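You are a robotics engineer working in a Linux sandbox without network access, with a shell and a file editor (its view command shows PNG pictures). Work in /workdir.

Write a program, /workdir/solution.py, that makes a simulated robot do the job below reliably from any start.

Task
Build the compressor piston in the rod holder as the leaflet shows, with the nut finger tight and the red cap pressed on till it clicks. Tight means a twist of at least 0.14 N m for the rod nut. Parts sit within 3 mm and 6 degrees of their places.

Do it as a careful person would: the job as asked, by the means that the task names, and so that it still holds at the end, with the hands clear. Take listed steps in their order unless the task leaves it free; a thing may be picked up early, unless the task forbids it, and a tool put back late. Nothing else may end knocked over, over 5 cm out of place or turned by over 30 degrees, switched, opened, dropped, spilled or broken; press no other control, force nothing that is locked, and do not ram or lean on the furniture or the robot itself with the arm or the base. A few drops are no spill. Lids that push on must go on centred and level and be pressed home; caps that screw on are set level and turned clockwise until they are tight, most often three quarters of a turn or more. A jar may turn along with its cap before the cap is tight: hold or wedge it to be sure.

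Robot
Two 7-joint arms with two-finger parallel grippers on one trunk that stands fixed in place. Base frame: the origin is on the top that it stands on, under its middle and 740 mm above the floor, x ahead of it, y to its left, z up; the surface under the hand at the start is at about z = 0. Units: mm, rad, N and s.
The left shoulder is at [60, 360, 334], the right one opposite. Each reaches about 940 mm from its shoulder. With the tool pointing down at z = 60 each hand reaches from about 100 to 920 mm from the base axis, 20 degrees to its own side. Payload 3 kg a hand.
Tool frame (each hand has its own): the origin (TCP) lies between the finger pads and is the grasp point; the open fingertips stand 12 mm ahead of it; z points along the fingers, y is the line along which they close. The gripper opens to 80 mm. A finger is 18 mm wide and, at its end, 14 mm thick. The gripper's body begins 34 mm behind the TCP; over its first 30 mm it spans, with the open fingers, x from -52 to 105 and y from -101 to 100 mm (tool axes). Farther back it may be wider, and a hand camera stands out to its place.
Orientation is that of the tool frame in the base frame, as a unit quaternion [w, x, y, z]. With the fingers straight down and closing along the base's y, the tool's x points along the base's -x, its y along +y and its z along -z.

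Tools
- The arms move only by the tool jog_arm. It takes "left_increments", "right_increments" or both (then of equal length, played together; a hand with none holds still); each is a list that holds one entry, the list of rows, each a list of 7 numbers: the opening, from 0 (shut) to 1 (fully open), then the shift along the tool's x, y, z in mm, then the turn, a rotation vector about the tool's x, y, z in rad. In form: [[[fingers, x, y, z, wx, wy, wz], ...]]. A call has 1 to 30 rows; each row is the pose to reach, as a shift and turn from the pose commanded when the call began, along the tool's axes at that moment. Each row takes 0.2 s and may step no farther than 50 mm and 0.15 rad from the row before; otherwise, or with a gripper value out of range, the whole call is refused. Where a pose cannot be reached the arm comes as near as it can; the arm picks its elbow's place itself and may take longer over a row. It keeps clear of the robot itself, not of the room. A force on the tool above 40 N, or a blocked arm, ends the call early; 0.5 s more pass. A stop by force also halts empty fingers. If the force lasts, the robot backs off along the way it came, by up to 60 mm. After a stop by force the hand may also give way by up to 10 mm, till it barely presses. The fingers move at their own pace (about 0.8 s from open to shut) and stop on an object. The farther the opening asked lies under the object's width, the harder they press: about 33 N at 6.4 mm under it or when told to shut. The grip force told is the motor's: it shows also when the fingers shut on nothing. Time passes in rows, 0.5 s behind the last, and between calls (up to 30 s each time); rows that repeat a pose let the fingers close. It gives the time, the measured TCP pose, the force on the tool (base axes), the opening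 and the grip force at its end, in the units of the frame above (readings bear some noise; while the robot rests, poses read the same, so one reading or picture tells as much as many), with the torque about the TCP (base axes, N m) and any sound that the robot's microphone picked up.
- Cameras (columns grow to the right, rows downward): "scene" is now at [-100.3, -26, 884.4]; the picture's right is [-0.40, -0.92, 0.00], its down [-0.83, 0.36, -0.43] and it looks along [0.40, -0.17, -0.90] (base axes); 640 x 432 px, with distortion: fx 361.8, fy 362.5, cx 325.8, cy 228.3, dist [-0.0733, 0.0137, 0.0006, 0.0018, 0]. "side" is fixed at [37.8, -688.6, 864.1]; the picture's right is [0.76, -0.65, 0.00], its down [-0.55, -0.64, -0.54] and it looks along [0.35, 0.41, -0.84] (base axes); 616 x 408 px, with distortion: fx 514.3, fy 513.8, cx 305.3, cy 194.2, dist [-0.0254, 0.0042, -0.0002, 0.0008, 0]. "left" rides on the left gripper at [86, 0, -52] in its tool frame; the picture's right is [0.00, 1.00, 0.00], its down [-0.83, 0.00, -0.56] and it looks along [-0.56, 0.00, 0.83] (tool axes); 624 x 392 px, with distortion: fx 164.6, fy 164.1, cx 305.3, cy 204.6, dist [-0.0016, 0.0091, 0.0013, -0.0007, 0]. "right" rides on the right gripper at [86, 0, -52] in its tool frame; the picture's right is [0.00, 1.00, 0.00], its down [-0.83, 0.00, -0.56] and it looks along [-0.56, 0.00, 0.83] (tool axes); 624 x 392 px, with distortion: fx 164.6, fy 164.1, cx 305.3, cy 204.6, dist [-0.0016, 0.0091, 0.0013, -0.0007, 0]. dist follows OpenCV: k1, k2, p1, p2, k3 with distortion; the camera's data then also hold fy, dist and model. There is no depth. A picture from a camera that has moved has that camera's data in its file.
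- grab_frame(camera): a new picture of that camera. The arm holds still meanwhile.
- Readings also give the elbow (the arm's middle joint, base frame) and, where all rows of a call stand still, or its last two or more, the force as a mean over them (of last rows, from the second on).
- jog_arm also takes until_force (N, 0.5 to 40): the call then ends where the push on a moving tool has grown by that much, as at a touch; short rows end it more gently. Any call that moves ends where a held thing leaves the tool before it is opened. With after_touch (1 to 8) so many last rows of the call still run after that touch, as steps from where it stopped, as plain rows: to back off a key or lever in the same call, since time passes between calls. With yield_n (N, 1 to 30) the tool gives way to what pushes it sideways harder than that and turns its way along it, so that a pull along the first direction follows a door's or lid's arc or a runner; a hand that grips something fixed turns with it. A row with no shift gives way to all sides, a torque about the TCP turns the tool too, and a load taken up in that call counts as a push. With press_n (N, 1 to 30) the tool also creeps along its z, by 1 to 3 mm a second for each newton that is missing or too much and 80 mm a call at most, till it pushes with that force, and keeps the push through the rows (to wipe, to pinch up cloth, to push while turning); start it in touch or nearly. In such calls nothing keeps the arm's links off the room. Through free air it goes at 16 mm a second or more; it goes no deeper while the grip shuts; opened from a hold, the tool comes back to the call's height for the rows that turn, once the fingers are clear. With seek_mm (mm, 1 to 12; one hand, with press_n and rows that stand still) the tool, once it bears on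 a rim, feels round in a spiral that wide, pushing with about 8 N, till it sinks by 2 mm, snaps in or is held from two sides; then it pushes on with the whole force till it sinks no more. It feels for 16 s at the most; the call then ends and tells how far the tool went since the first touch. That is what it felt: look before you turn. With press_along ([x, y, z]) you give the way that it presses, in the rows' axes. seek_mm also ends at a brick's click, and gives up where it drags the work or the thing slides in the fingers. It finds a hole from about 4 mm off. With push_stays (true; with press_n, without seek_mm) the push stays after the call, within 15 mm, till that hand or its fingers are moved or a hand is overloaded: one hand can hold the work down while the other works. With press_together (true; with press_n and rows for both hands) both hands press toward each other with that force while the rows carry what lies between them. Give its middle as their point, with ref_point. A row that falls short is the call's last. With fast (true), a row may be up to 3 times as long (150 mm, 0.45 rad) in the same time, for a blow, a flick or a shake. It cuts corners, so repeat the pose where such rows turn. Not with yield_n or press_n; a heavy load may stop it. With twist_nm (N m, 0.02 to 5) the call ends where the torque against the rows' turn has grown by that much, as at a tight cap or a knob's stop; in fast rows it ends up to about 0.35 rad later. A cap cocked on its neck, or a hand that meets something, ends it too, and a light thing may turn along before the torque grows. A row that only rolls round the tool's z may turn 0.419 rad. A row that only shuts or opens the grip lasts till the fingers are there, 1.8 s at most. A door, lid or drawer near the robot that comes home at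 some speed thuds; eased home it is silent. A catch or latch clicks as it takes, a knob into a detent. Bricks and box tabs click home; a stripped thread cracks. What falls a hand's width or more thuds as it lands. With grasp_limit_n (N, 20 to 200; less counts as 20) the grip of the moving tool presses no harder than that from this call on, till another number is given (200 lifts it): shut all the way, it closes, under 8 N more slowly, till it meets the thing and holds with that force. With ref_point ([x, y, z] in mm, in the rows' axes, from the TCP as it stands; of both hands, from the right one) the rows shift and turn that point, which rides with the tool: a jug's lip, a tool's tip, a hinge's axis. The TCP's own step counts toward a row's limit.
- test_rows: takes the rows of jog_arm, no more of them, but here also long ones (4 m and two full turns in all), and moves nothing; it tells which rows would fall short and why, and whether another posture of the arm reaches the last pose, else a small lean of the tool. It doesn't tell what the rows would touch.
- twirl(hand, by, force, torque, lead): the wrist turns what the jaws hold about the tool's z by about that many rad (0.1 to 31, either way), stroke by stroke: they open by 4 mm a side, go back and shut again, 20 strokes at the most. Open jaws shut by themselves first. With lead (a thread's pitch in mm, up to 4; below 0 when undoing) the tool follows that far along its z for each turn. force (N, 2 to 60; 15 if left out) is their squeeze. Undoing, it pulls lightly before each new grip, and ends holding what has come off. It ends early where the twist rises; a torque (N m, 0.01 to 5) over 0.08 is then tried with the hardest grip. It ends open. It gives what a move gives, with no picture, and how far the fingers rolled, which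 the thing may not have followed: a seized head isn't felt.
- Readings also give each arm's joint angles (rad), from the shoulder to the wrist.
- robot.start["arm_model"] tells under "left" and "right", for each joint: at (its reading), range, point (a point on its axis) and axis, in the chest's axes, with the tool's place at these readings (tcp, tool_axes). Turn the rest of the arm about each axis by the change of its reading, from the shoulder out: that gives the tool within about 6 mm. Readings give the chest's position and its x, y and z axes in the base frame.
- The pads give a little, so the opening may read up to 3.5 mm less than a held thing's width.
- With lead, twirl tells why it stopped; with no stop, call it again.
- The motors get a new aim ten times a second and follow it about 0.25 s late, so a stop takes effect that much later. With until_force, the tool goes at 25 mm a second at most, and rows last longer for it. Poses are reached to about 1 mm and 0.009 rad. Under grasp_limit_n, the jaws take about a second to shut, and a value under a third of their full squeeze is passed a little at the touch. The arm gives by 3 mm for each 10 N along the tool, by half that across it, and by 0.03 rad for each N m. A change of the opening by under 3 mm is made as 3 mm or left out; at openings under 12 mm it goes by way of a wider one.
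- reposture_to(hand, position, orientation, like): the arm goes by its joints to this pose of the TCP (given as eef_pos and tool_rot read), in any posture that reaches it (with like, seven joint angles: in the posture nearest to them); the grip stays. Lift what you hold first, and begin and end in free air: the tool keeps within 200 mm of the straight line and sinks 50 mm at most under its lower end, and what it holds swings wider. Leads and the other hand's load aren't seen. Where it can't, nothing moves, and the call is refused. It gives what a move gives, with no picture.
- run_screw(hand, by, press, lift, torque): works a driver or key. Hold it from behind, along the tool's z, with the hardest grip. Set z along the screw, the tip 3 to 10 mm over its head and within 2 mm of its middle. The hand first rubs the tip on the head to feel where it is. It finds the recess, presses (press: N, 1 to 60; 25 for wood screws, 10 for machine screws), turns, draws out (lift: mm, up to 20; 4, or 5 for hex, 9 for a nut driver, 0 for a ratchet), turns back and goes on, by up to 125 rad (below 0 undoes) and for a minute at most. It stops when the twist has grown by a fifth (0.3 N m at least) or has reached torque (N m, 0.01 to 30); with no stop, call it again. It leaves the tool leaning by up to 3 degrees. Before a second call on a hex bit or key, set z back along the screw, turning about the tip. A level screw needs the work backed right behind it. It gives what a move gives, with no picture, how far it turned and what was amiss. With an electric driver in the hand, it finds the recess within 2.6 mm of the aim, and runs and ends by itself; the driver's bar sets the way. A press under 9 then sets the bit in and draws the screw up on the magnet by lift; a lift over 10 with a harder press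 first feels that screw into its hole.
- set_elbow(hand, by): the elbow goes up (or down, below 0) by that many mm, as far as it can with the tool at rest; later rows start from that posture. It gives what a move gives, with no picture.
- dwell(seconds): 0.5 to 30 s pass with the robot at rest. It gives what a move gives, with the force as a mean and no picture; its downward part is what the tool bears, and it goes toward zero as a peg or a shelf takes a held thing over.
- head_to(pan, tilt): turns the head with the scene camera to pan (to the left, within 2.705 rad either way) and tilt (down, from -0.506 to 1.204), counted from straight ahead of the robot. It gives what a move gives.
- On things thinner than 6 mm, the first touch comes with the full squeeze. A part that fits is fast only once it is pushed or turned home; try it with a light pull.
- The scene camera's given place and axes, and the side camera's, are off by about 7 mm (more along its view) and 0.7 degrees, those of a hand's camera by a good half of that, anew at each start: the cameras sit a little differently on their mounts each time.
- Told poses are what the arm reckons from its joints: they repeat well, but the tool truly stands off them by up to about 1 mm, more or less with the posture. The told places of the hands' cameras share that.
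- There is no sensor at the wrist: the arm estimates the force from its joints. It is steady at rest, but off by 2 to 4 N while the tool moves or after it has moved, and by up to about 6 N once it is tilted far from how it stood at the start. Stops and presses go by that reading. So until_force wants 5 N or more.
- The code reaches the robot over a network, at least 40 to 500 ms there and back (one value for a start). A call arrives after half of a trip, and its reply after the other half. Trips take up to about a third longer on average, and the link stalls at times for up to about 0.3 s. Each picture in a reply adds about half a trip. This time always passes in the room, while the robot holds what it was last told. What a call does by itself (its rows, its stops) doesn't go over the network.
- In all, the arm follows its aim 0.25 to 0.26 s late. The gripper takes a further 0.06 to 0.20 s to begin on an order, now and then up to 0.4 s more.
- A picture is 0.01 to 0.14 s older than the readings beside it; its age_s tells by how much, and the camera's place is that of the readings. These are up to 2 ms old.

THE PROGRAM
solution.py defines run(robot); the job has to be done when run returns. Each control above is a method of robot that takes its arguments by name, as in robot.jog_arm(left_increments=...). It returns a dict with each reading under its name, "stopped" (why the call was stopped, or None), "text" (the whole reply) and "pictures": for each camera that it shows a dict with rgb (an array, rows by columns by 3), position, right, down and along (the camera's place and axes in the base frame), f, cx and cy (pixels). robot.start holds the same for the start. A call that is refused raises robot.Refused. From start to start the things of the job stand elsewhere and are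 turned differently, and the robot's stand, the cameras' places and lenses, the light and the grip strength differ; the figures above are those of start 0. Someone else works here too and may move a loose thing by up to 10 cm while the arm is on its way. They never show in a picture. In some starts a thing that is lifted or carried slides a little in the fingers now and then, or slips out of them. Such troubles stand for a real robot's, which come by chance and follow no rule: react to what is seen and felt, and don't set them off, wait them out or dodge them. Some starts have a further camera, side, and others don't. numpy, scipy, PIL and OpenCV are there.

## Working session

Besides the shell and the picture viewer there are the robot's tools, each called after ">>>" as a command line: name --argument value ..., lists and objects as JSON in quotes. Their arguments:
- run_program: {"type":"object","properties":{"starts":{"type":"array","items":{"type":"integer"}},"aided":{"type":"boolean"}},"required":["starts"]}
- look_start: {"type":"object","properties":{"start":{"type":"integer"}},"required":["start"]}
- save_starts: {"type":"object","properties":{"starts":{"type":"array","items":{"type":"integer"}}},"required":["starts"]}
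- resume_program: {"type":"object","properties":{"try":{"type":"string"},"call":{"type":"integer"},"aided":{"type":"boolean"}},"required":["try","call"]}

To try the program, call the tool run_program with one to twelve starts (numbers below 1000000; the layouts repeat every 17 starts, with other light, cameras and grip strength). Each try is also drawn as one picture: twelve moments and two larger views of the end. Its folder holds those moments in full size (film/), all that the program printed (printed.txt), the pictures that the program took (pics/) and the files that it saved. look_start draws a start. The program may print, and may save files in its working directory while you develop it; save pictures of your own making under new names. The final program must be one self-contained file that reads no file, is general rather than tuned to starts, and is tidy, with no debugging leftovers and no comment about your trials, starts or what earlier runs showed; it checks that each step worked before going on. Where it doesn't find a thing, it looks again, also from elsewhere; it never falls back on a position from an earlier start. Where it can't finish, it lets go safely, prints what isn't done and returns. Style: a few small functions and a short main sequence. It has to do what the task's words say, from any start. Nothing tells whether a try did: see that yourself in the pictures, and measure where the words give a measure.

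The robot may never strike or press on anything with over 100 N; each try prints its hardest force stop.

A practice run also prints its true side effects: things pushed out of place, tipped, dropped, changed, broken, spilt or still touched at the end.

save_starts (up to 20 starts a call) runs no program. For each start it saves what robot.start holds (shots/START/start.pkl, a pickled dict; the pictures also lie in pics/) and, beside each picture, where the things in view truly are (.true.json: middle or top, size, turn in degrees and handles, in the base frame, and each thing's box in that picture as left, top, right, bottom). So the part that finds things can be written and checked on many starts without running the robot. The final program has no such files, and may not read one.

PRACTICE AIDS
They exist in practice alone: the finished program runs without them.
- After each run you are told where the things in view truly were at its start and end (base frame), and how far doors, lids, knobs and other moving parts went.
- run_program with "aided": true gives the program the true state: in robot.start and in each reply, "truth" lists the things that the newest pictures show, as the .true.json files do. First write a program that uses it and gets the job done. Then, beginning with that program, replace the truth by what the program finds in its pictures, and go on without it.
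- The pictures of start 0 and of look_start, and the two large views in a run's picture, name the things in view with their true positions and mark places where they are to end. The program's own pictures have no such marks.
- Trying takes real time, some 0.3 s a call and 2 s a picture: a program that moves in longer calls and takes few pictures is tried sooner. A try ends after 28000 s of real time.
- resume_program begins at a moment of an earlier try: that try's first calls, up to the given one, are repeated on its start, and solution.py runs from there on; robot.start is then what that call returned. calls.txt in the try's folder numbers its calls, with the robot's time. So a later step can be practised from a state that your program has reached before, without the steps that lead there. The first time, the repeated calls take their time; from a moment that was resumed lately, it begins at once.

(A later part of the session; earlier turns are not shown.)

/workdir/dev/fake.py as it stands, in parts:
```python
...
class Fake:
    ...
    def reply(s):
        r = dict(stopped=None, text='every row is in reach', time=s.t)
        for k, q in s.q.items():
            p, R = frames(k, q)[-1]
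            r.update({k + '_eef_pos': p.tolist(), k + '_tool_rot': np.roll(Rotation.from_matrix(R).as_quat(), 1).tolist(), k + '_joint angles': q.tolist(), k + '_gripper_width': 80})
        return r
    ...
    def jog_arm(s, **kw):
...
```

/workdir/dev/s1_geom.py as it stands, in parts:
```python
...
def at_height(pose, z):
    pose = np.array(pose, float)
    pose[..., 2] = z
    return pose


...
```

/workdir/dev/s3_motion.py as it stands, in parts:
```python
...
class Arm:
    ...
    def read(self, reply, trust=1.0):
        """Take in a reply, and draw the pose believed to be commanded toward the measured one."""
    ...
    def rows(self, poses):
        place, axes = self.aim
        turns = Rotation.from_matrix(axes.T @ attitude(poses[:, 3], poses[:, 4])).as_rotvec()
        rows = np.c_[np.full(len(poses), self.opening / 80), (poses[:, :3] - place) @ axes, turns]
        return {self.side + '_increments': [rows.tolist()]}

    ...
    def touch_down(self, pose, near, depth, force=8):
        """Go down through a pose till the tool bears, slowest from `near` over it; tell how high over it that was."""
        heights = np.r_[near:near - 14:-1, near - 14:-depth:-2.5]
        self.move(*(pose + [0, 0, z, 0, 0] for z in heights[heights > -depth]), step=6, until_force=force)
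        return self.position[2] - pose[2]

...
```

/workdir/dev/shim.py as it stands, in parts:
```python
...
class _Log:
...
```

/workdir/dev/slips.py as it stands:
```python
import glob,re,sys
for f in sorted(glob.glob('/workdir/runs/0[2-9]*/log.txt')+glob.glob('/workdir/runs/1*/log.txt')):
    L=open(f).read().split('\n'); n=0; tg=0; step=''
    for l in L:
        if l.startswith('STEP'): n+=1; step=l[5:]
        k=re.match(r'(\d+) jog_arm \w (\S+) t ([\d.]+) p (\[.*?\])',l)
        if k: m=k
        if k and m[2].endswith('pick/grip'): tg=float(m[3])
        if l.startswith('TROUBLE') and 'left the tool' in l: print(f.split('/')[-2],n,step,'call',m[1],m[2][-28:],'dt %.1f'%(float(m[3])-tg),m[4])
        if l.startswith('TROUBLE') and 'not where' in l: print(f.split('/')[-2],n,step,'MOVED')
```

```bash
cd /workdir; dev/lg 032_start108 "TEST DROP" | head -60; echo ------; dev/lg 032_start107 "TEST DROP" | head -120
```

```text
TROUBLE TEST DROP at [416. 345. 254.]
  search rod [[468.0, 338.0], [468.0, 484.0], [326.0, 504.0], [450.33, 478.97]] 3
  inspect rod [468.0, 338.0] [463.71, 375.09, 20.38, 4.76, 1.67] 0.55 0.55
  grasp right Hold(leans=(1.6, 1.4, 1.25), point=(0, 0, 4), height=100, opening=44, width=11.5) [1.61, -0.07, 1.6]
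  width 11.0
TROUBLE the hand finds no way there
TROUBLE the hand finds no way there
TROUBLE the hand finds no way there
TROUBLE the hand finds no way there
TROUBLE the hand finds no way there
TROUBLE the hand finds no way there
TROUBLE the hand finds no way there
------
TROUBLE TEST DROP at [428. -93. 254.]
  search rod [[364.0, -30.0], [540.0, 28.0], [188.0, -50.0], [517.43, 30.09]] 3
  inspect rod [364.0, -30.0] [433.91, -24.38, 23.4, 3.27, 1.67] 0.69 0.69
  grasp right Hold(leans=(1.6, 1.4, 1.25), point=(0, 0, 4), height=100, opening=44, width=11.5) [0.13, -0.07, 1.6]
  width 11.4
  lower [0.0, 0.0, 0.0, 0.0, 0.0] [0.1, 0.48, 18.52] F
  lower [-2.12, 2.12, 0.0, 0.0, 0.0] [-0.28, -0.74, -5.18] None
  search rod [[604.0, 74.0], [560.0, 54.0], [216.0, 112.0], [517.43, 30.09]] 3
  inspect rod [604.0, 74.0] [501.37, 15.9, -37.05, 0.68, 0.91] 0.11 0.11
  inspect rod [560.0, 54.0] [605.56, -18.61, 2.57, 2.66, 0.57] 0.27 0.27
  inspect rod [216.0, 112.0] [342.38, 46.02, -14.94, 2.93, 0.69] 0.16 0.16
  spot rod [517.16, 29.23, 10.0, -1.7, 0.0] 0.42 0.9
  grasp right Hold(leans=(0,), point=(0, 0, 0), height=156, opening=44, width=11.5) [0.26, -0.0, -0.0]
  spot rod [517.17, 29.3, 10.0, -1.7, 0.0] 0.42 0.07
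  width 11.4
  gauge 0.1
  held [0.08, -0.5, 0.21, 0.0, 0.0] 0.42
  lower [0.0, 0.0, 0.0, 0.0, 0.0] [1.04, 0.4, 32.5] F
  lower [1.8, 0.0, 0.0, 0.0, 0.0] [-0.06, -0.0, 32.7] F
  lower [0.9, 1.56, 0.0, 0.0, 0.0] [0.24, -0.56, 32.4] F
  lower [-0.9, 1.56, 0.0, 0.0, 0.0] [-0.06, 0.04, 33.9] F
  lower [-1.8, 0.0, 0.0, 0.0, 0.0] [0.34, 0.4, 33.7] F
  lower [-0.9, -1.56, 0.0, 0.0, 0.0] [-0.26, 0.15, 33.7] F
  lower [0.9, -1.56, 0.0, 0.0, 0.0] [0.44, -0.15, 32.7] F
  lower [-0.02, -0.01, 0.0, 0.05, 0.0] [0.16, -0.09, 33.8] F
  lower [0.02, 0.01, 0.0, -0.05, 0.0] [0.42, 0.28, 33.6] F
  lower [-0.04, -0.03, 0.0, 0.1, 0.0] [-0.01, -0.08, 33.6] F
  lower [0.04, 0.02, 0.0, -0.1, 0.0] [-0.0, -0.13, 33.6] F
  lower [-0.06, -0.04, 0.0, 0.15, 0.0] [0.31, 0.34, 33.8] F
  lower [0.07, 0.03, 0.0, -0.15, 0.0] [-0.02, -0.04, 33.8] F
  lower [-0.08, -0.06, 0.0, 0.2, 0.0] [0.12, 0.16, 33.8] F
  lower [0.09, 0.04, 0.0, -0.2, 0.0] [0.15, -0.25, 33.8] F
  lower [-0.1, -0.08, 0.0, 0.25, 0.0] [-0.36, 0.47, 33.7] F
  lower [0.12, 0.05, 0.0, -0.25, 0.0] [0.03, -0.26, 33.6] F
  lower [-0.12, -0.1, 0.0, 0.3, 0.0] [0.26, 0.09, 34.0] F
  lower [0.14, 0.06, 0.0, -0.3, 0.0] [-0.2, 0.24, 33.5] F
  lower [-0.13, -0.12, 0.0, 0.35, 0.0] [0.28, -0.19, 33.7] F
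  lower [0.16, 0.06, 0.0, -0.35, 0.0] [0.28, 0.23, 33.8] F
  lower [-0.15, -0.14, 0.0, 0.4, 0.0] [-0.11, 0.03, 33.7] F
  lower [0.19, 0.07, 0.0, -0.4, 0.0] [0.05, -0.37, 33.7] F
  lower [3.4, 0.0, 0.0, 0.0, 0.0] [0.44, 0.6, 33.5] F
  lower [2.94, 1.7, 0.0, 0.0, 0.0] [-0.0, -0.0, 33.6] F
  lower [1.7, 2.94, 0.0, 0.0, 0.0] [0.24, -0.05, 33.7] F
  lower [0.0, 3.4, 0.0, 0.0, 0.0] [-0.46, -0.0, 33.5] F
  lower [-1.7, 2.94, 0.0, 0.0, 0.0] [0.34, -0.25, 33.5] F
  lower [-2.94, 1.7, 0.0, 0.0, 0.0] [-0.11, 0.4, 33.7] F
  lower [-3.4, 0.0, 0.0, 0.0, 0.0] [0.34, -0.4, 33.5] F
  lower [-2.94, -1.7, 0.0, 0.0, 0.0] [-0.21, 0.4, 33.5] F
  lower [-1.7, -2.94, 0.0, 0.0, 0.0] [0.14, 0.14, 33.7] F
  lower [0.0, -3.4, 0.0, 0.0, 0.0] [0.64, -0.5, 33.5] F
  lower [1.7, -2.94, 0.0, 0.0, 0.0] [-0.26, 0.34, 33.4] F
  lower [2.94, -1.7, 0.0, 0.0, 0.0] [-0.3, -0.2, 33.2] F
TROUBLE it does not go down onto its seat
  gauge -4.5
  held [-9.36, -0.48, 0.74, 0.0, 0.0] 0.33
  lower [0.0, 0.0, 0.0, 0.0, 0.0] [0.15, -0.48, 33.9] F
  lower [1.8, 0.0, 0.0, 0.0, 0.0] [-0.55, 0.32, 33.8] F
  lower [0.9, 1.56, 0.0, 0.0, 0.0] [0.55, -0.54, 33.9] F
  lower [-0.9, 1.56, 0.0, 0.0, 0.0] [0.15, 0.06, 33.9] F
  lower [-1.8, 0.0, 0.0, 0.0, 0.0] [-0.25, 0.12, 34.0] F
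  lower [-0.9, -1.56, 0.0, 0.0, 0.0] [0.35, -0.12, 33.8] F
  lower [0.9, -1.56, 0.0, 0.0, 0.0] [-0.35, -0.02, 33.7] F
  lower [0.12, 0.45, 0.0, 0.05, 0.0] [0.12, 0.07, 33.5] F
  lower [-0.15, -0.44, 0.0, -0.05, 0.0] [0.09, 0.06, 33.4] F
  lower [0.22, 0.91, 0.0, 0.1, 0.0] [-0.08, 0.11, 33.8] F
  lower [-0.31, -0.88, 0.0, -0.1, 0.0] [0.56, -0.31, 33.5] F
  lower [0.3, 1.37, 0.0, 0.15, 0.0] [-0.35, 0.55, 33.2] F
  lower [-0.5, -1.3, 0.0, -0.15, 0.0] [0.15, -0.38, 33.4] F
  lower [0.36, 1.83, 0.0, 0.2, 0.0] [0.09, 0.29, 33.3] F
  lower [-0.71, -1.72, 0.0, -0.2, 0.0] [-0.54, 0.54, 33.2] F
  lower [0.39, 2.29, 0.0, 0.25, 0.0] [0.46, -0.18, 33.2] F
  lower [-0.94, -2.13, 0.0, -0.25, 0.0] [0.49, -0.26, 32.9] F
  lower [0.4, 2.76, 0.0, 0.3, 0.0] [0.05, 0.36, 33.0] F
  lower [-1.19, -2.52, 0.0, -0.3, 0.0] [-0.26, -0.56, 32.7] F
  lower [0.38, 3.23, 0.0, 0.35, 0.0] [0.27, 0.29, 32.6] F
  lower [-1.46, -2.9, 0.0, -0.35, 0.0] [-0.09, -0.38, 32.7] F
  lower [0.34, 3.69, 0.0, 0.4, 0.0] [0.31, 0.53, 32.2] F
  lower [-1.75, -3.27, 0.0, -0.4, 0.0] [-0.2, -0.42, 32.5] F
  lower [3.4, 0.0, 0.0, 0.0, 0.0] [0.45, 0.32, 32.3] F
  lower [2.94, 1.7, 0.0, 0.0, 0.0] [0.0, 0.42, 32.2] F
  lower [1.7, 2.94, 0.0, 0.0, 0.0] [0.15, -0.03, 32.3] F
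  lower [0.0, 3.4, 0.0, 0.0, 0.0] [0.25, -0.08, 32.2] F
  lower [-1.7, 2.94, 0.0, 0.0, 0.0] [-0.15, -0.03, 32.3] F
  lower [-2.94, 1.7, 0.0, 0.0, 0.0] [0.29, 0.32, 32.2] F
  lower [-3.4, 0.0, 0.0, 0.0, 0.0] [0.15, 0.12, 32.1] F
  lower [-2.94, -1.7, 0.0, 0.0, 0.0] [0.19, 0.02, 31.9] F
  lower [-1.7, -2.94, 0.0, 0.0, 0.0] [0.15, -0.24, 32.1] F
  lower [0.0, -3.4, 0.0, 0.0, 0.0] [0.45, 0.42, 31.9] F
  lower [1.7, -2.94, 0.0, 0.0, 0.0] [-0.05, -0.44, 31.9] F
  lower [2.94, -1.7, 0.0, 0.0, 0.0] [-0.5, 0.42, 31.7] F
TROUBLE it does not go down onto its seat
  gauge -1.2
  held [-2.08, 0.13, -0.86, 0.0, 0.0] 0.28
  lower [0.0, 0.0, 0.0, 0.0, 0.0] [0.5, -0.08, 35.8] F
  lower [1.8, 0.0, 0.0, 0.0, 0.0] [-0.0, 0.12, 35.7] F
  lower [0.9, 1.56, 0.0, 0.0, 0.0] [0.2, -0.04, 35.7] F
  lower [-0.9, 1.56, 0.0, 0.0, 0.0] [-0.1, 0.26, 35.7] F
  lower [-1.8, 0.0, 0.0, 0.0, 0.0] [-0.2, -0.18, 35.6] F
  lower [-0.9, -1.56, 0.0, 0.0, 0.0] [-0.1, -0.13, 35.6] F
  lower [0.9, -1.56, 0.0, 0.0, 0.0] [0.3, -0.03, 36.0] F
  lower [0.5, 0.27, 0.0, 0.05, 0.0] [0.39, 0.15, 35.7] F
  lower [-0.52, -0.24, 0.0, -0.05, 0.0] [0.31, 0.06, 35.8] F
  lower [0.99, 0.56, 0.0, 0.1, 0.0] [0.01, -0.14, 35.9] F
  lower [-1.04, -0.46, 0.0, -0.1, 0.0] [0.04, -0.33, 35.5] F
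  lower [1.47, 0.87, 0.0, 0.15, 0.0] [0.33, 0.74, 35.7] F
  lower [-1.58, -0.65, 0.0, -0.15, 0.0] [-0.22, -0.04, 35.7] F
  lower [1.92, 1.21, 0.0, 0.2, 0.0] [0.67, -0.1, 35.7] F
  lower [-2.13, -0.81, 0.0, -0.2, 0.0] [-0.28, -0.08, 35.6] F
  lower [2.36, 1.57, 0.0, 0.25, 0.0] [-0.17, 0.54, 35.8] F
  lower [-2.68, -0.94, 0.0, -0.25, 0.0] [0.68, -0.44, 35.6] F
  lower [2.78, 1.96, 0.0, 0.3, 0.0] [0.61, -0.04, 35.8] F
  lower [-3.24, -1.05, 0.0, -0.3, 0.0] [-0.47, -0.04, 35.7] F
  lower [3.19, 2.36, 0.0, 0.35, 0.0] [0.11, -0.04, 35.7] F
  lower [-3.8, -1.13, 0.0, -0.35, 0.0] [0.3, -0.46, 35.6] F
  lower [3.57, 2.78, 0.0, 0.4, 0.0] [-0.27, -0.07, 36.2] F
  lower [-4.37, -1.17, 0.0, -0.4, 0.0] [0.47, -0.01, 35.6] F
  lower [3.4, 0.0, 0.0, 0.0, 0.0] [0.1, 0.12, 35.7] F
  lower [2.94, 1.7, 0.0, 0.0, 0.0] [-0.05, -0.08, 35.6] F
  lower [1.7, 2.94, 0.0, 0.0, 0.0] [-0.3, 0.27, 35.6] F
  lower [0.0, 3.4, 0.0, 0.0, 0.0] [0.2, -0.28, 35.7] F
```

```bash
cd /workdir; dev/lg 032_start106 "TEST DROP" | head -70; ls runs/032_start106 runs/032_start106/film | head -60
```

```text
TROUBLE TEST DROP at [429. 304. 256.]
  search rod [[400.0, 318.0], [396.0, 452.0], [260.0, -86.0], [310.0, 496.0], [506.57, 420.25]] 4
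  inspect rod [400.0, 318.0] [446.73, 332.38, 19.91, 3.68, 1.59] 0.46 0.46
  grasp right Hold(leans=(0, 0.25, 0.5, -0.25, -0.45), point=(-2, 0, 5), height=100, opening=72, width=None) [1.19, -0.25, 1.35]
  width 42.8
TROUBLE the arm stopped: the force on the tool passed its limit at 40 N (the readings are from after the stop)
TROUBLE the arm stopped: the held thing left the tool
  search rod [[340.0, 376.0], [434.0, 350.0], [510.0, 414.0], [506.57, 420.25]] 3
  inspect rod [340.0, 376.0] [460.73, 396.45, 7.53, 4.14, 1.32] 0.47 0.47
  grasp left Hold(leans=(1.6, 1.4, 1.25), point=(0, 0, 4), height=100, opening=44, width=11.5) [1.0, 0.28, 1.6]
  width 11.4
  lower [0.0, 0.0, 0.0, 0.0, 0.0] [0.53, 0.26, 20.32] F
  lower [0.0, 3.0, 0.0, 0.0, 0.0] [0.23, 0.66, 20.52] F
  lower [0.0, -3.0, 0.0, 0.0, 0.0] [-0.57, -0.54, -5.38] None
  search rod [[340.0, 376.0], [506.57, 420.25]] 1
  spot rod [507.34, 419.79, 10.0, -1.79, 0.0] 0.53 0.89
  grasp left Hold(leans=(0,), point=(0, 0, 0), height=156, opening=44, width=11.5) [0.79, -0.0, -0.0]
  spot rod [507.08, 419.81, 10.0, -1.79, 0.0] 0.53 0.25
  width 11.6
  gauge 0.3
  held [1.35, -0.77, 0.28, 0.0, 0.0] 0.41
  lower [0.0, 0.0, 0.0, 0.0, 0.0] [0.11, -0.29, 32.01] F
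  lower [1.8, 0.0, 0.0, 0.0, 0.0] [0.21, 0.01, 32.11] F
  lower [0.9, 1.56, 0.0, 0.0, 0.0] [-0.09, 0.25, 31.81] F
  lower [-0.9, 1.56, 0.0, 0.0, 0.0] [-0.09, 0.05, 32.01] F
  lower [-1.8, 0.0, 0.0, 0.0, 0.0] [0.31, -0.29, 33.71] F
  lower [-0.9, -1.56, 0.0, 0.0, 0.0] [-0.19, 0.27, 31.81] F
  lower [0.9, -1.56, 0.0, 0.0, 0.0] [-0.09, -0.63, 31.91] F
  lower [0.04, -0.07, 0.0, 0.05, 0.0] [-0.13, 0.28, 31.71] F
  lower [-0.03, 0.07, 0.0, -0.05, 0.0] [0.54, 0.04, 31.91] F
  lower [0.08, -0.13, 0.0, 0.1, 0.0] [0.23, 0.25, 31.51] F
  lower [-0.06, 0.14, 0.0, -0.1, 0.0] [-0.23, -0.33, 32.01] F
  lower [0.12, -0.2, 0.0, 0.15, 0.0] [0.39, 0.21, 31.31] F
  lower [-0.09, 0.21, 0.0, -0.15, 0.0] [-0.3, -0.3, 32.31] F
  lower [0.17, -0.26, 0.0, 0.2, 0.0] [-0.06, -0.13, 31.11] F
  lower [-0.12, 0.29, 0.0, -0.2, 0.0] [0.23, 0.52, 32.11] F
  lower [0.22, -0.32, 0.0, 0.25, 0.0] [-0.21, -0.07, 30.91] F
  lower [-0.13, 0.36, 0.0, -0.25, 0.0] [0.14, -0.55, 32.31] F
  lower [0.27, -0.37, 0.0, 0.3, 0.0] [0.14, -0.21, 30.41] F
  lower [-0.15, 0.44, 0.0, -0.3, 0.0] [0.36, -0.03, 32.21] F
  lower [0.33, -0.43, 0.0, 0.35, 0.0] [0.18, -0.16, -0.19] F
  pat 0.5 F
runs/032_start106:
calls.txt
film
film.png
log.txt
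p007.pkl
p010.pkl
p013.pkl
p016.pkl
p020.pkl
p026.pkl
p030.pkl
p037.pkl
p040.pkl
p043.pkl
p047.pkl
p053.pkl
p057.pkl
p064.pkl
p067.pkl
p078.pkl
p081.pkl
p084.pkl
p087.pkl
p093.pkl
p097.pkl
p125.pkl
p128.pkl
p131.pkl
p134.pkl
p138.pkl
p142.pkl
p165.pkl
p168.pkl
p171.pkl
p174.pkl
p177.pkl
p186.pkl
pics
printed.txt
solution.py
start.pkl

runs/032_start106/film:
00_0s.png
01_21s.png
02_46s.png
03_68s.png
04_96s.png
05_116s.png
06_148s.png
07_174s.png
08_220s.png
09_262s.png
10_325s.png
11_381s.png
```

```bash
cd /workdir; grep -nE "aim|gauge" runs/032_start107/log.txt | cut -c1-260 | head; grep -E "feel_in" runs/032_start107/log.txt | sed -n 4,10p | cut -c1-260; python dev/slips.py | tail -40; ls runs | tail -12
```

```text
91:80 jog_arm r build_in/build_in/deliver/_dropping_pick/pick/claim/search/overview/view/approach/go t 130.8 p [364.0, 97.5, 352.0] w 0.0 F [0.6, 1.6, -0.9] q [0.22, 0.16, 0.71, 1.85, 0.18, 1.39, 0.89]  
92:81 PIC build_in/build_in/deliver/_dropping_pick/pick/claim/search/overview/view/look
93:83 jog_arm r build_in/build_in/deliver/_dropping_pick/pick/claim/search/overview/view/approach/go t 133.6 p [363.6, -112.0, 351.9] w 0.0 F [-0.2, -0.5, 1.5] q [0.01, -0.36, 0.52, 2.31, 0.34, 1.48, 0.39]  
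94:84 PIC build_in/build_in/deliver/_dropping_pick/pick/claim/search/overview/view/look
95:86 jog_arm r build_in/build_in/deliver/_dropping_pick/pick/claim/search/overview/view/approach/go t 136.4 p [363.4, -322.3, 351.7] w 0.0 F [1.4, 0.7, 1.1] q [-0.14, -0.55, 0.21, 2.5, 0.12, 1.54, -0.0]  
96:87 PIC build_in/build_in/deliver/_dropping_pick/pick/claim/search/overview/view/look
114:89 jog_arm r build_in/build_in/deliver/_dropping_pick/pick/claim/search/inspect/view/approach/go t 140.7 p [302.1, 38.1, 236.7] w 0.0 F [1.1, 1.2, 3.3] q [0.2, 0.0, 0.73, 2.31, 0.32, 1.07, 0.74]  
115:90 PIC build_in/build_in/deliver/_dropping_pick/pick/claim/search/inspect/view/look
116:91 jog_arm r build_in/build_in/deliver/_dropping_pick/pick/claim/search/inspect/view/approach/leave/rise/go t 141.7 p [302.1, 38.1, 255.2] w 0.0 F [1.2, 0.2, -1.8] q [0.2, -0.04, 0.72, 2.29, 0.33, 1.13, 0.74]  
117:93 jog_arm r build_in/build_in/deliver/_dropping_pick/pick/claim/search/inspect/view/approach/go t 144.7 p [546.5, -0.9, 236.6] w 0.0 F [0.3, 0.1, 1.4] q [0.07, 0.41, 0.54, 1.82, 0.12, 1.12, 1.05]  
115 jog_arm r build_in/build_in/deliver/stow/feel_in/touch_down t 186.3 p [512.2, 34.3, 112.7] w 11.4 F [-1.5, 2.4, -4.1] q [0.75, 0.98, 0.41, 1.65, -1.59, 1.99, -0.53] {'until_force': 8} 
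201 jog_arm r build_in/build_in/deliver/place/lower/feel_in/touch_down t 325.2 p [360.5, -180.3, 198.6] w 11.4 F [1.9, 1.0, -2.6] q [0.3, -0.39, 0.27, 2.85, 0.16, 0.67, 0.04] {'until_force': 8} 
202 jog_arm r build_in/build_in/deliver/place/lower/feel_in/rise/go t 326.1 p [360.2, -180.5, 201.6] w 11.4 F [2.2, -0.5, -3.5] q [0.3, -0.4, 0.27, 2.85, 0.16, 0.68, 0.03]  
203 jog_arm r build_in/build_in/deliver/place/lower/feel_in/touch_down t 328.1 p [361.2, -180.7, 198.8] w 11.4 F [0.6, -0.9, 0.1] q [0.3, -0.38, 0.27, 2.85, 0.16, 0.67, 0.03] {'until_force': 8} 
204 jog_arm r build_in/build_in/deliver/place/lower/feel_in/rise/go t 329.0 p [360.6, -180.8, 201.4] w 11.4 F [0.8, -0.5, -2.1] q [0.3, -0.39, 0.26, 2.85, 0.16, 0.68, 0.03]  
205 jog_arm r build_in/build_in/deliver/place/lower/feel_in/touch_down t 331.3 p [360.6, -179.7, 198.5] w 11.4 F [2.9, -1.4, -0.3] q [0.3, -0.38, 0.27, 2.85, 0.16, 0.66, 0.04] {'until_force': 8} 
206 jog_arm r build_in/build_in/deliver/place/lower/feel_in/rise/go t 332.2 p [359.9, -179.7, 201.5] w 11.4 F [0.6, -1.7, -4.1] q [0.3, -0.39, 0.27, 2.85, 0.16, 0.68, 0.04]  
023_start52 12 dowel pin 145 MOVED
024_start51 4 ring carrier 100 MOVED
024_start53 11 rider band 145 call 272 pick/go dt 1.6 [206.1, -77.8, 54.7]
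024_start54 4 ring carrier 100 call 108 place/approach/leave/go dt 3.7 [201.4, 545.9, 202.8]
024_start54 13 dowel pin 145 call 346 place/approach/go dt 7.1 [478.0, 144.4, 254.1]
025_start56 8 ring carrier 0 127 MOVED
025_start57 6 ring carrier 0 113.5 call 135 pick/go dt 1.8 [232.9, 570.3, 64.2]
025_start58 17 cap 0 186 call 395 place/go dt 51.6 [397.0, 156.7, 223.4]
025_start59 8 ring carrier 0 127 MOVED
028_start61 6 ring carrier 0 113.5 call 194 build_in/deliver/pick/go dt 1.6 [233.5, 334.6, 64.3]
028_start63 10 band carrier 0 140 call 333 build_in/deliver/pick/go dt 2.0 [319.5, 374.9, 65.7]
028_start69 9 sealing ring 0 132 call 283 in/deliver/place/approach/go dt 7.6 [429.2, 201.8, 232.4]
030_start101 2 bottom plate 0 80 MOVED
030_start60 2 bottom plate 0 80 call 102 build_in/deliver/pick/go dt 1.6 [283.5, 252.9, 65.8]
030_start60 14 top plate 0 157 call 457 iver/place/approach/leave/go dt 4.1 [330.7, 431.2, 341.8]
030_start60 14 top plate 0 157 MOVED
030_start60 14 top plate 0 157 MOVED
030_start60 14 top plate 0 157 MOVED
030_start60 14 top plate 0 157 MOVED
030_start85 1 rod 0 10 call 75 in/deliver/place/approach/go dt 6.1 [377.3, -175.0, 241.0]
030_start88 4 ring carrier 0 100 MOVED
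030_start90 3 rider band 0 88 MOVED
030_start94 6 ring carrier 0 113.5 call 241 in/deliver/place/approach/go dt 7.1 [428.6, 200.2, 250.1]
030_start94 6 ring carrier 0 113.5 call 298 in/deliver/place/approach/go dt 8.7 [429.2, 200.9, 250.7]
030_start94 6 ring carrier 0 113.5 MOVED
030_start94 6 ring carrier 0 113.5 MOVED
030_start94 6 ring carrier 0 113.5 MOVED
030_start94 6 ring carrier 0 113.5 MOVED
030_start97 2 bottom plate 0 80 call 120 k/set_down/approach/leave/go dt 3.4 [261.9, 251.9, 184.4]
030_start97 4 ring carrier 0 100 call 242 in/deliver/place/approach/go dt 6.5 [432.5, 461.0, 255.1]
030_start97 8 ring carrier 0 127 call 364 build_in/deliver/pick/go dt 1.4 [185.7, 432.0, 55.9]
030_start99 8 ring carrier 0 127 call 281 iver/place/approach/leave/go dt 3.7 [215.0, 49.4, 221.9]
030_start99 11 rider band 0 145 call 377 iver/place/approach/leave/go dt 2.4 [222.3, -479.5, 59.4]
030_start99 13 dowel pin 17 145 call 453 in/deliver/place/approach/go dt 6.5 [471.8, -76.4, 267.3]
031_start103 9 sealing ring 0 132 call 387 liver/_dropping_pick/pick/go dt 1.7 [230.3, 20.9, 58.8]
032_start106 1 rod 0 10 call 116 move_aside/approach/leave/go dt 3.4 [369.3, 276.2, 148.7]
031_start102
031_start103
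031_start104
031_start105
031_start106
031_start107
032_start102
032_start104
032_start105
032_start106
032_start107
032_start108
```

```bash
cd /workdir; grep -E "^(19[5-9]|20[01]) " runs/032_start107/log.txt | cut -c1-220; sed -n 195,203p runs/032_start107/calls.txt | cut -c1-200
cat > dev/x4.py <<'EOF'

def run(robot):
    global _LOG
    _LOG = robot = _Log(robot)
    arm = Arm(robot, 'right'); arm.opening = 0
    start = arm.pose.copy()
    high = arm.touch_down(at_height(start, 166), arm.pose[2] - 166, 6); print('touch', high, arm.position)
    for k in range(5):
        arm.read(arm.reply)
        goal = np.r_[start[:2], arm.pose[2], arm.pose[3] + 0.8, 0]
        poses = np.linspace(arm.pose, goal, 21)[1:]
        r = robot.jog_arm(**arm.rows(poses), press_n=6, twist_nm=0.12)
        arm.read(r)
        print(k, arm.pose.round(2), r['stopped'], r['right_ft_force'], r['right_ft_torque'], r['time'])
        if r['stopped'] or arm.position[2] < 192: break
    arm.read(arm.reply)
    high = arm.touch_down(at_height(arm.pose, 166), arm.pose[2] - 166, 6); print('touch', high, arm.position, arm.reply['right_ft_torque'])
EOF
dev/mk x4
```

```text
196 jog_arm r build_in/build_in/deliver/place/approach/go t 314.9 p [377.4, -174.1, 240.4] w 11.4 F [2.1, 0.6, -1.8] q [0.29, -0.43, 0.26, 2.76, 0.15, 0.8, 0.03]  
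197 jog_arm r build_in/build_in/deliver/place/gauge/touch_down t 319.1 p [377.5, -173.4, 200.1] w 11.4 F [0.7, 1.2, -1.2] q [0.28, -0.33, 0.27, 2.8, 0.14, 0.66, 0.04] {'until_force': 8} 
198 jog_arm r build_in/build_in/deliver/place/gauge/rise/go t 320.0 p [377.0, -173.8, 219.8] w 11.4 F [2.0, 0.7, -0.2] q [0.29, -0.38, 0.26, 2.78, 0.14, 0.74, 0.04]  
199 PIC build_in/build_in/deliver/place/aim/look
200 jog_arm r build_in/build_in/deliver/place/lower/go t 321.9 p [358.8, -181.0, 206.9] w 11.4 F [-0.1, -1.1, -1.1] q [0.3, -0.42, 0.26, 2.85, 0.16, 0.7, 0.03]  
201 jog_arm r build_in/build_in/deliver/place/lower/feel_in/touch_down t 325.2 p [360.5, -180.3, 198.6] w 11.4 F [1.9, 1.0, -2.6] q [0.3, -0.39, 0.27, 2.85, 0.16, 0.67, 0.04] {'until_force': 8} 
195 312.3 s test_rows
196 314.9 s jog_arm
197 319.1 s jog_arm
198 320.0 s jog_arm
199 320.1 s grab_frame
200 321.9 s jog_arm
201 325.2 s jog_arm
202 326.1 s jog_arm
203 328.1 s jog_arm
1254 solution.py
```

>>> resume_program --try "032_start107" --call 200

```text
start 107: the program ran to its end; ended at 328 s after 3 calls; force stops 0; side effects: cp rod is still touched; picture: runs/033_start107/film.png
truly, at the start (base frame, mm): piston rod middle [518.0, 31.0, 103.0], turned -98.0 degrees; bottom plate middle [218.0, -186.0, 10.0], turned -116.0 degrees; rider band middle [234.0, -510.0, 6.0], turned -72.0 degrees; ring carrier middle [186.0, -47.0, 7.0], turned -87.0 degrees; scraper ring middle [335.0, -392.0, 4.0], turned -62.0 degrees; ring carrier middle [248.0, 27.0, 7.0], turned -96.0 degrees; sealing ring middle [215.0, -302.0, 4.0], turned -79.0 degrees; ring carrier middle [213.0, 122.0, 7.0], turned -97.0 degrees; sealing ring middle [213.0, -426.0, 4.0], turned -96.0 degrees; band carrier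 middle [324.0, 33.0, 9.0], turned -100.0 degrees; rider band middle [414.0, -497.0, 6.0], turned -123.0 degrees; dowel pin middle [512.0, -19.0, 21.0], turned -98.0 degrees; dowel pin middle [508.0, -48.0, 21.0], turned -98.0 degrees; top plate middle [407.0, 136.0, 5.0], turned -114.0 degrees; rod washer middle [504.0, -80.0, 20.0], turned -98.0 degrees; rod nut middle [388.0, -272.0, 6.0], turned -89.0 degrees
truly, at the end (base frame, mm): piston rod middle [361.0, -180.0, 135.0], turned 135.0 degrees; bottom plate middle [218.0, -186.0, 10.0], turned -116.0 degrees; rider band middle [234.0, -510.0, 6.0], turned -72.0 degrees; ring carrier middle [186.0, -47.0, 7.0], turned -87.0 degrees; scraper ring middle [335.0, -392.0, 4.0], turned -62.0 degrees; ring carrier middle [248.0, 27.0, 7.0], turned -96.0 degrees; sealing ring middle [215.0, -302.0, 4.0], turned -79.0 degrees; ring carrier middle [213.0, 122.0, 7.0], turned -97.0 degrees; sealing ring middle [213.0, -426.0, 4.0], turned -96.0 degrees; band carrier middle [324.0, 33.0, 9.0], turned -100.0 degrees; rider band middle [414.0, -497.0, 6.0], turned -123.0 degrees; top plate middle [407.0, 136.0, 5.0], turned -114.0 degrees; rod washer middle [504.0, -81.0, 20.0], turned -97.0 degrees; rod nut middle [388.0, -272.0, 6.0], turned -89.0 degrees; thread cap middle [347.0, -278.0, 7.0], turned -126.0 degrees; setting block middle [511.0, -21.0, 18.0], turned -97.0 degrees
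touch 32.5 [ 359.2 -180.7  198.5]
0 [ 359.7  -180.5   198.5     0.44    0.  ] stopped in row 3 (right hand): the torque grew by the amount asked; the commanded pose is now the measured one [2.8, -1.4, -3.4] [0.07, 0.44, 0.01] 326.3
touch 32.599999999999994 [ 360.1 -180.3  198.6] [-0.09, 0.41, -0.05]
```

```bash
cd /workdir; cat > dev/x4.py <<'EOF'

def run(robot):
    global _LOG
    _LOG = robot = _Log(robot)
    arm = Arm(robot, 'right'); arm.opening = 0
    start = arm.pose.copy()
    high = arm.touch_down(at_height(start, 166), arm.pose[2] - 166, 6); print('touch', high, arm.position)
    for k in range(20):
        arm.read(arm.reply)
        goal = np.r_[start[:2], arm.pose[2], arm.pose[3] + 0.15, 0]
        poses = np.linspace(arm.pose, goal, 6)[1:]
        r = robot.jog_arm(**arm.rows(poses), press_n=6)
        arm.read(r)
        print(k, arm.pose.round(2), r['stopped'], r['right_ft_force'], r['right_ft_torque'], r['time'])
        if r['stopped'] or arm.position[2] < 194: break
    arm.read(arm.reply)
    high = arm.touch_down(at_height(arm.pose, 166), arm.pose[2] - 166, 6); print('touch', high, arm.position, arm.reply['right_ft_torque'])
EOF
dev/mk x4
```

```text
1254 solution.py
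```

>>> resume_program --try "032_start107" --call 200

```text
start 107: the program ran to its end; ended at 357 s after 19 calls; force stops 0; side effects: cp rod is still touched; picture: runs/034_start107/film.png
truly, at the start (base frame, mm): piston rod middle [518.0, 31.0, 103.0], turned -98.0 degrees; bottom plate middle [218.0, -186.0, 10.0], turned -116.0 degrees; rider band middle [234.0, -510.0, 6.0], turned -72.0 degrees; ring carrier middle [186.0, -47.0, 7.0], turned -87.0 degrees; scraper ring middle [335.0, -392.0, 4.0], turned -62.0 degrees; ring carrier middle [248.0, 27.0, 7.0], turned -96.0 degrees; sealing ring middle [215.0, -302.0, 4.0], turned -79.0 degrees; ring carrier middle [213.0, 122.0, 7.0], turned -97.0 degrees; sealing ring middle [213.0, -426.0, 4.0], turned -96.0 degrees; band carrier middle [324.0, 33.0, 9.0], turned -100.0 degrees; rider band middle [414.0, -497.0, 6.0], turned -123.0 degrees; dowel pin middle [512.0, -19.0, 21.0], turned -98.0 degrees; dowel pin middle [508.0, -48.0, 21.0], turned -98.0 degrees; top plate middle [407.0, 136.0, 5.0], turned -114.0 degrees; rod washer middle [504.0, -80.0, 20.0], turned -98.0 degrees; rod nut middle [388.0, -272.0, 6.0], turned -89.0 degrees
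truly, at the end (base frame, mm): piston rod middle [360.0, -180.0, 103.0], turned -89.0 degrees; bottom plate middle [218.0, -186.0, 10.0], turned -116.0 degrees; rider band middle [234.0, -510.0, 6.0], turned -72.0 degrees; ring carrier middle [186.0, -47.0, 7.0], turned -87.0 degrees; scraper ring middle [335.0, -392.0, 4.0], turned -62.0 degrees; ring carrier middle [248.0, 27.0, 7.0], turned -96.0 degrees; sealing ring middle [215.0, -302.0, 4.0], turned -79.0 degrees; ring carrier middle [213.0, 122.0, 7.0], turned -97.0 degrees; sealing ring middle [213.0, -426.0, 4.0], turned -96.0 degrees; band carrier middle [324.0, 33.0, 9.0], turned -100.0 degrees; rider band middle [414.0, -497.0, 6.0], turned -123.0 degrees; dowel pin middle [511.0, -19.0, 21.0], turned -97.0 degrees; dowel pin middle [507.0, -49.0, 21.0], turned -97.0 degrees; top plate middle [407.0, 136.0, 5.0], turned -114.0 degrees; rod washer middle [504.0, -81.0, 20.0], turned -97.0 degrees; rod nut middle [388.0, -272.0, 6.0], turned -89.0 degrees
touch 32.5 [ 359.2 -180.7  198.5]
0 [ 359.4  -180.1   198.5     0.54   -0.  ] None [0.9, -0.2, 4.8] [0.08, 0.07, -0.02] 326.7
1 [ 358.6  -182.    198.8     0.69   -0.  ] None [2.3, 0.6, 3.9] [-0.03, 0.13, -0.11] 328.3
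2 [ 358.6  -180.5   198.5     0.84    0.  ] None [1.2, -1.4, 5.5] [0.03, 0.14, -0.02] 329.9
3 [ 358.3  -181.1   198.7     0.99   -0.  ] None [2.0, -0.8, 2.8] [-0.07, 0.16, 0.04] 331.4
4 [ 359.   -182.1   198.4     1.13   -0.  ] None [1.6, -0.5, 4.2] [-0.02, 0.3, -0.03] 333.0
5 [ 3.584e+02 -1.807e+02  1.987e+02  1.280e+00  1.000e-02] None [0.4, -1.3, 3.9] [-0.04, 0.09, 0.0] 334.5
6 [ 358.4  -180.4   198.7     1.43   -0.  ] None [2.3, 1.2, 3.3] [-0.23, 0.24, 0.02] 336.1
7 [ 358.9  -181.2   198.7     1.59   -0.  ] None [1.2, 0.1, 3.7] [-0.06, 0.17, 0.03] 337.7
8 [ 358.5  -181.1   198.7     1.74    0.  ] None [2.5, -0.9, 2.0] [-0.01, 0.25, -0.06] 339.2
9 [ 359.4  -180.6   198.7     1.88    0.  ] None [1.5, 0.5, 2.9] [-0.14, 0.19, 0.04] 340.8
10 [ 358.4  -181.1   198.5     2.04   -0.  ] None [0.8, -1.0, 2.9] [0.05, 0.12, -0.04] 342.4
11 [ 358.8  -181.    198.4     2.19   -0.  ] None [4.0, -0.2, 3.7] [-0.14, 0.18, -0.1] 344.0
12 [ 358.3  -181.2   198.2     2.33    0.  ] None [2.1, -0.3, 3.9] [-0.07, 0.05, -0.09] 345.6
13 [ 358.7  -181.    197.9     2.48   -0.  ] None [1.3, -0.1, 0.7] [0.07, 0.15, -0.02] 347.1
14 [ 358.8  -180.6   197.4     2.63   -0.  ] None [1.8, -1.1, 3.5] [0.03, 0.25, 0.04] 348.7
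15 [ 358.6  -181.3   196.6     2.79   -0.  ] None [0.1, -2.1, 2.7] [0.09, 0.15, -0.01] 350.2
16 [ 358.9  -181.2   192.1     2.93    0.  ] None [2.3, 0.8, 4.1] [-0.09, 0.21, -0.03] 351.8
touch -0.09999999999999432 [ 359.4 -180.8  165.9] [0.24, 0.09, -0.01]
```

```bash
cd /workdir; grep -nE "passed its limit" runs/031_start103/log.txt | cut -c1-330; dev/lg 031_start103 "STEP scraper" | head -24
```

```text
STEP scraper ring 0 105
  spot scraper ring [406.09, 19.35, 0.0, 0.0, 0.0] 0.7 1.35
  grasp left Hold(leans=(0.72, 0.82), point=(-8, 0, 11), height=3, opening=72, width=55) [-2.62, 0.72, 0.72]
  spot scraper ring [406.11, 19.19, 0.0, 0.0, 0.0] 0.69 0.16
  width 54.8
  held [-1.35, 0.91, -4.05, 0.0, 0.0] 0.59
  lower [0.0, 0.0, 0.0, 0.0, 0.0] [0.11, -0.35, 78.1] the held thing left the tool
TROUBLE it is not between the fingers
  pat 0.64 F
STEP ring carrier 0 113.5
  spot ring carrier [302.95, 433.29, 0.0, 1.57, 0.0] 0.54 1.26
  grasp left Hold(leans=(0.72, 0.82, 0.9), point=(-8, 0, 11), height=8, opening=66, width=40.8) [0.79, 0.72, 0.72]
  spot ring carrier [302.69, 433.33, 0.0, 1.57, 0.0] 0.53 0.27
  width 40.8
TROUBLE TEST DROP at [304. 435. 254.]
  search ring carrier [[330.0, 446.0], [498.0, 402.0], [392.0, 238.0], [678.0, 256.0], [216.0, 500.0], [320.0, 440.0]] 5
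  inspect ring carrier [330.0, 446.0] [318.71, 441.78, 0.0, 5.59, 0.0] 0.53 105.31
  spot ring carrier [318.92, 441.01, 0.0, 5.59, 0.0] 0.54 0.8
  grasp left Hold(leans=(0.72, 0.82, 0.9), point=(-8, 0, 11), height=8, opening=66, width=40.8) [1.05, 0.72, 0.72]
  spot ring carrier [318.33, 441.06, 0.0, 5.59, 0.0] 0.54 0.59
  width 40.8
  held [-1.22, 0.7, -0.71, 0.0, 0.0] 0.59
  lower [0.0, 0.0, 0.0, 0.0, 0.0] [0.55, -0.53, 0.16] F
  pat 0.34 F
```

```bash
cd /workdir; for f in runs/0{19,2?,3?}_start*/log.txt; do awk '/^STEP rod/{s=1;n=0;next} /^STEP/{if(s){printf "%d ", n; s=0}} s&&/lower \[/{n++}' $f; done; echo; cat /tmp/ed.py
```

```text
1 1 1 1 1 1 1 1 1 1 1 3 2 2 1 1 1 9 1 1 1 1 1 1 1 1 1 1 9 1 4 
import re
def sub(f,a,b):
    s=open(f).read(); assert s.count(a)==1,(f,a,s.count(a)); open(f,'w').write(s.replace(a,b))
def between(f,a,b,new):
    s=open(f).read(); i=s.index(a); j=s.index(b,i+1); open(f,'w').write(s[:i]+new+s[j:])
M='/workdir/dev/s3_motion.py'; J='/workdir/dev/s4_job.py'; V='/workdir/dev/s2_vision.py'; G='/workdir/dev/s1_geom.py'; S='/workdir/dev/shim.py'
```

```bash
cd /workdir; grep -nE "stopped in" runs/031_start103/log.txt | grep -v "changed by" | cut -c1-400; grep -n "stops so" runs/031_start103/*.txt | tail -2; cat runs/031_start103/printed.txt; grep -oE "\| .*|  [a-z].*$" runs/031_start103/log.txt | grep -vE "spot|held|grasp|width|lower|loose|pat|search|inspect|goal" | cut -c1-100 | sort | uniq -c | sort -rn | head -20
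```

```text
279:  lower [0.0, 0.0, 0.0, 0.0, 0.0] [0.11, -0.35, 78.1] stopped in row 17 (left hand): the held thing left the tool; the commanded pose is now the measured one
480:TROUBLE the arm stopped: stopped in row 6 (left hand): the held thing left the tool; the commanded pose is now the measured one
rider band: TEST DROP at [350. -75. 216.]
scraper ring: it is not between the fingers
ring carrier: TEST DROP at [304. 435. 254.]
sealing ring: TEST DROP at [300. 125. 255.]
sealing ring: the arm stopped: stopped in row 6 (left hand): the held thing left the tool; the commanded pose is now the measured one
dowel pin: TEST DROP at [413. 274. 255.]
cap: TEST DROP at [389. 152. 255.]
The piston is built.
robot time 1499.3 calls 805 cpu 92
      4   heard: thud
      1 | strokes: 7
      1 | strokes: 6
      1 | strokes: 4 | stopped: the twist at the wrist rose to the torque asked for
      1   twirl [360.1, 219.7, 191.4] None
      1   twirl [359.4, 220.8, 186.8] None
      1   twirl [359.1, 220.0, 185.5] the twist at the wrist rose to the torque asked for
      1   gauge -5.7
      1   align 0.04
```

```bash
cd /workdir; for f in runs/0{19,2?,3?}_start*/log.txt; do awk -v f=$f '/^STEP rod/{s=1;n=0;next} /^STEP/{if(s&&n>2){print f, n}; s=0} s&&/lower \[/{n++}' $f; done
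```

```text
runs/027_start61/log.txt 3
runs/028_start69/log.txt 9
runs/030_start97/log.txt 9
runs/031_start103/log.txt 4
```

```bash
cd /workdir; for r in 028_start69 030_start97 031_start103 027_start61; do echo == $r; sed -n '/^STEP rod/,/^STEP bottom/p' runs/$r/log.txt | grep -E "gauge|held|lower \[|spot|grasp|width|pat" | sed 's/stopped in row.*asked.*/F/' | cut -c1-200; done; grep -h "^  gauge" runs/0[23]*/log.txt | tr -d '\n'
```

```text
== 028_start69
64 PIC build_in/deliver/pick/spot/look
  spot rod [480.62, 403.82, 10.0, -1.07, 0.0] 0.47 0.25
67 PIC build_in/deliver/pick/spot/look
  spot rod [481.0, 404.1, 10.0, -1.08, 0.0] 0.47 0.47
  width 11.7
74 jog_arm l build_in/deliver/place/gauge/touch_down t 147.6 p [379.1, 225.6, 199.6] w 11.5 F [2.0, -1.4, -1.2] q [-0.01, -0.43, 0.47, 2.86, 0.3, 0.69, 0.47] {'until_force': 8} 
  gauge -0.4
75 jog_arm l build_in/deliver/place/gauge/rise/go t 148.8 p [378.4, 226.2, 219.6] w 11.5 F [0.2, -1.5, -0.7] q [-0.0, -0.49, 0.45, 2.84, 0.3, 0.76, 0.47]  
  held [-0.03, -0.05, -1.31, 0.0, 0.0] 0.47
  lower [0.0, 0.0, 0.0] [0.48, -0.11, 30.6] F
  lower [1.8, 0.0, 0.0] [0.58, -0.11, 30.5] F
  lower [0.9, 1.56, 0.0] [0.18, 0.03, 30.6] F
  lower [-0.9, 1.56, 0.0] [0.28, -0.07, 31.0] F
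  lower [-1.8, 0.0, 0.0] [0.08, -0.21, 30.8] F
  lower [-0.9, -1.56, 0.0] [0.08, -0.05, 31.0] F
  lower [0.9, -1.56, 0.0] [-0.42, 0.25, 31.1] F
  lower [0.0, 0.0, 0.05] [0.28, -0.21, 31.1] F
  lower [0.0, 0.0, -0.05] [0.58, 0.09, -0.2] F
  pat 0.4 F
== 030_start97
66 PIC build_in/deliver/pick/spot/look
  spot rod [415.43, 442.79, 10.0, -1.21, 0.0] 0.46 1.45
69 PIC build_in/deliver/pick/spot/look
  spot rod [415.74, 442.58, 10.0, -1.21, 0.0] 0.43 0.38
  width 11.7
76 jog_arm l build_in/deliver/place/gauge/touch_down t 138.7 p [374.0, 233.2, 200.1] w 11.7 F [-2.8, 1.1, -1.2] q [-0.1, -0.47, 0.55, 2.87, 0.37, 0.72, 0.8] {'until_force': 8} 
  gauge 0.1
77 jog_arm l build_in/deliver/place/gauge/rise/go t 139.8 p [373.6, 233.4, 220.0] w 11.7 F [-3.4, 1.0, -1.7] q [-0.09, -0.53, 0.53, 2.86, 0.36, 0.79, 0.8]  
  held [-0.15, 1.29, -1.18, 0.0, 0.0] 0.4
  lower [0.0, 0.0, 0.0] [0.49, -0.12, 30.3] F
  lower [1.8, 0.0, 0.0] [-0.51, 0.18, 30.6] F
  lower [0.9, 1.56, 0.0] [0.09, -0.28, 30.3] F
  lower [-0.9, 1.56, 0.0] [0.59, -0.18, 30.7] F
  lower [-1.8, 0.0, 0.0] [0.19, -0.22, 30.6] F
  lower [-0.9, -1.56, 0.0] [-0.81, 0.54, 30.4] F
  lower [0.9, -1.56, 0.0] [0.29, -0.16, 31.1] F
  lower [0.0, 0.0, 0.05] [0.64, 0.13, 30.6] F
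  lower [0.0, 0.0, -0.05] [0.13, -0.17, -0.3] F
  pat 0.1 F
== 031_start103
62 PIC build_in/deliver/_dropping_pick/pick/spot/look
  spot rod [480.35, 404.86, 10.0, -1.08, 0.0] 0.46 1.43
  grasp left Hold(leans=(0,), point=(0, 0, 0), height=156, opening=44, width=11.5) [0.79, -0.0, -0.0]
65 PIC build_in/deliver/_dropping_pick/pick/spot/look
  spot rod [480.04, 404.65, 10.0, -1.07, 0.0] 0.5 0.37
  width 11.6
72 jog_arm l build_in/deliver/place/gauge/touch_down t 115.8 p [427.1, 240.1, 194.3] w 11.6 F [0.0, -0.6, -1.6] q [-0.19, -0.28, 0.55, 2.74, 0.24, 0.66, 0.42] {'until_force': 8} 
  gauge -5.7
73 jog_arm l build_in/deliver/place/gauge/rise/go t 116.8 p [426.9, 239.4, 213.8] w 11.6 F [-0.6, -0.6, -3.1] q [-0.18, -0.34, 0.53, 2.73, 0.25, 0.72, 0.41]  
  held [-2.88, 0.98, -2.46, 0.0, 0.0] 0.43
  lower [0.0, 0.0, 0.0, 0.0, 0.0] [0.26, -0.08, 17.94] F
  lower [1.8, 0.0, 0.0, 0.0, 0.0] [-0.04, 0.12, 19.94] F
  lower [0.9, 1.56, 0.0, 0.0, 0.0] [0.06, -0.44, 19.14] F
  lower [-0.9, 1.56, 0.0, 0.0, 0.0] [-0.24, -0.64, 5.14] F
  pat 0.4 F
== 027_start61
67 PIC build_in/deliver/pick/spot/look
  spot rod [504.2, 353.72, 10.0, -1.73, 0.0] 0.51 0.89
70 PIC build_in/deliver/pick/spot/look
  spot rod [504.22, 353.98, 10.0, -1.73, 0.0] 0.5 0.25
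  width 11.7
  held [-2.02, -1.09, -1.33, 0.0, 0.04] 0.47
  lower [0.0, 0.0, 0.0] [0.32, 0.27, 7.97] F
  lower [1.8, 0.0, 0.0] [-0.28, 0.47, 6.47] F
  lower [0.9, 1.56, 0.0] [0.42, -0.49, 3.37] F
  pat 0.4 F
  gauge 5.2  gauge 0.4  gauge -0.3  gauge -0.4  gauge -0.3  gauge -0.5  gauge 0.3  gauge 0.7  gauge -0.2  gauge 0.7  gauge 0.3  gauge 0.6  gauge 0.3  gauge -0.5  gauge 0.1  gauge 0.4  gauge -6.3  gauge -5.2  gauge -5.72  gauge -5.6  gauge -5.94  gauge -5.92  gauge -6.4  gauge -6.0  gauge -5.7  gauge -6.1  gauge -4.4  gauge -6.5  gauge 8.5  gauge -5.9  gauge -4.9  gauge -5.88  gauge -6.4  gauge -5.8  gauge -5.8  gauge -5.7  gauge -6.4  gauge -6.1  gauge -5.5  gauge -5.8  gauge -0.6  gauge 0.4  gauge -0.2  gauge 0.3  gauge 0.1  gauge -4.5  gauge -1.2  gauge -0.7
```

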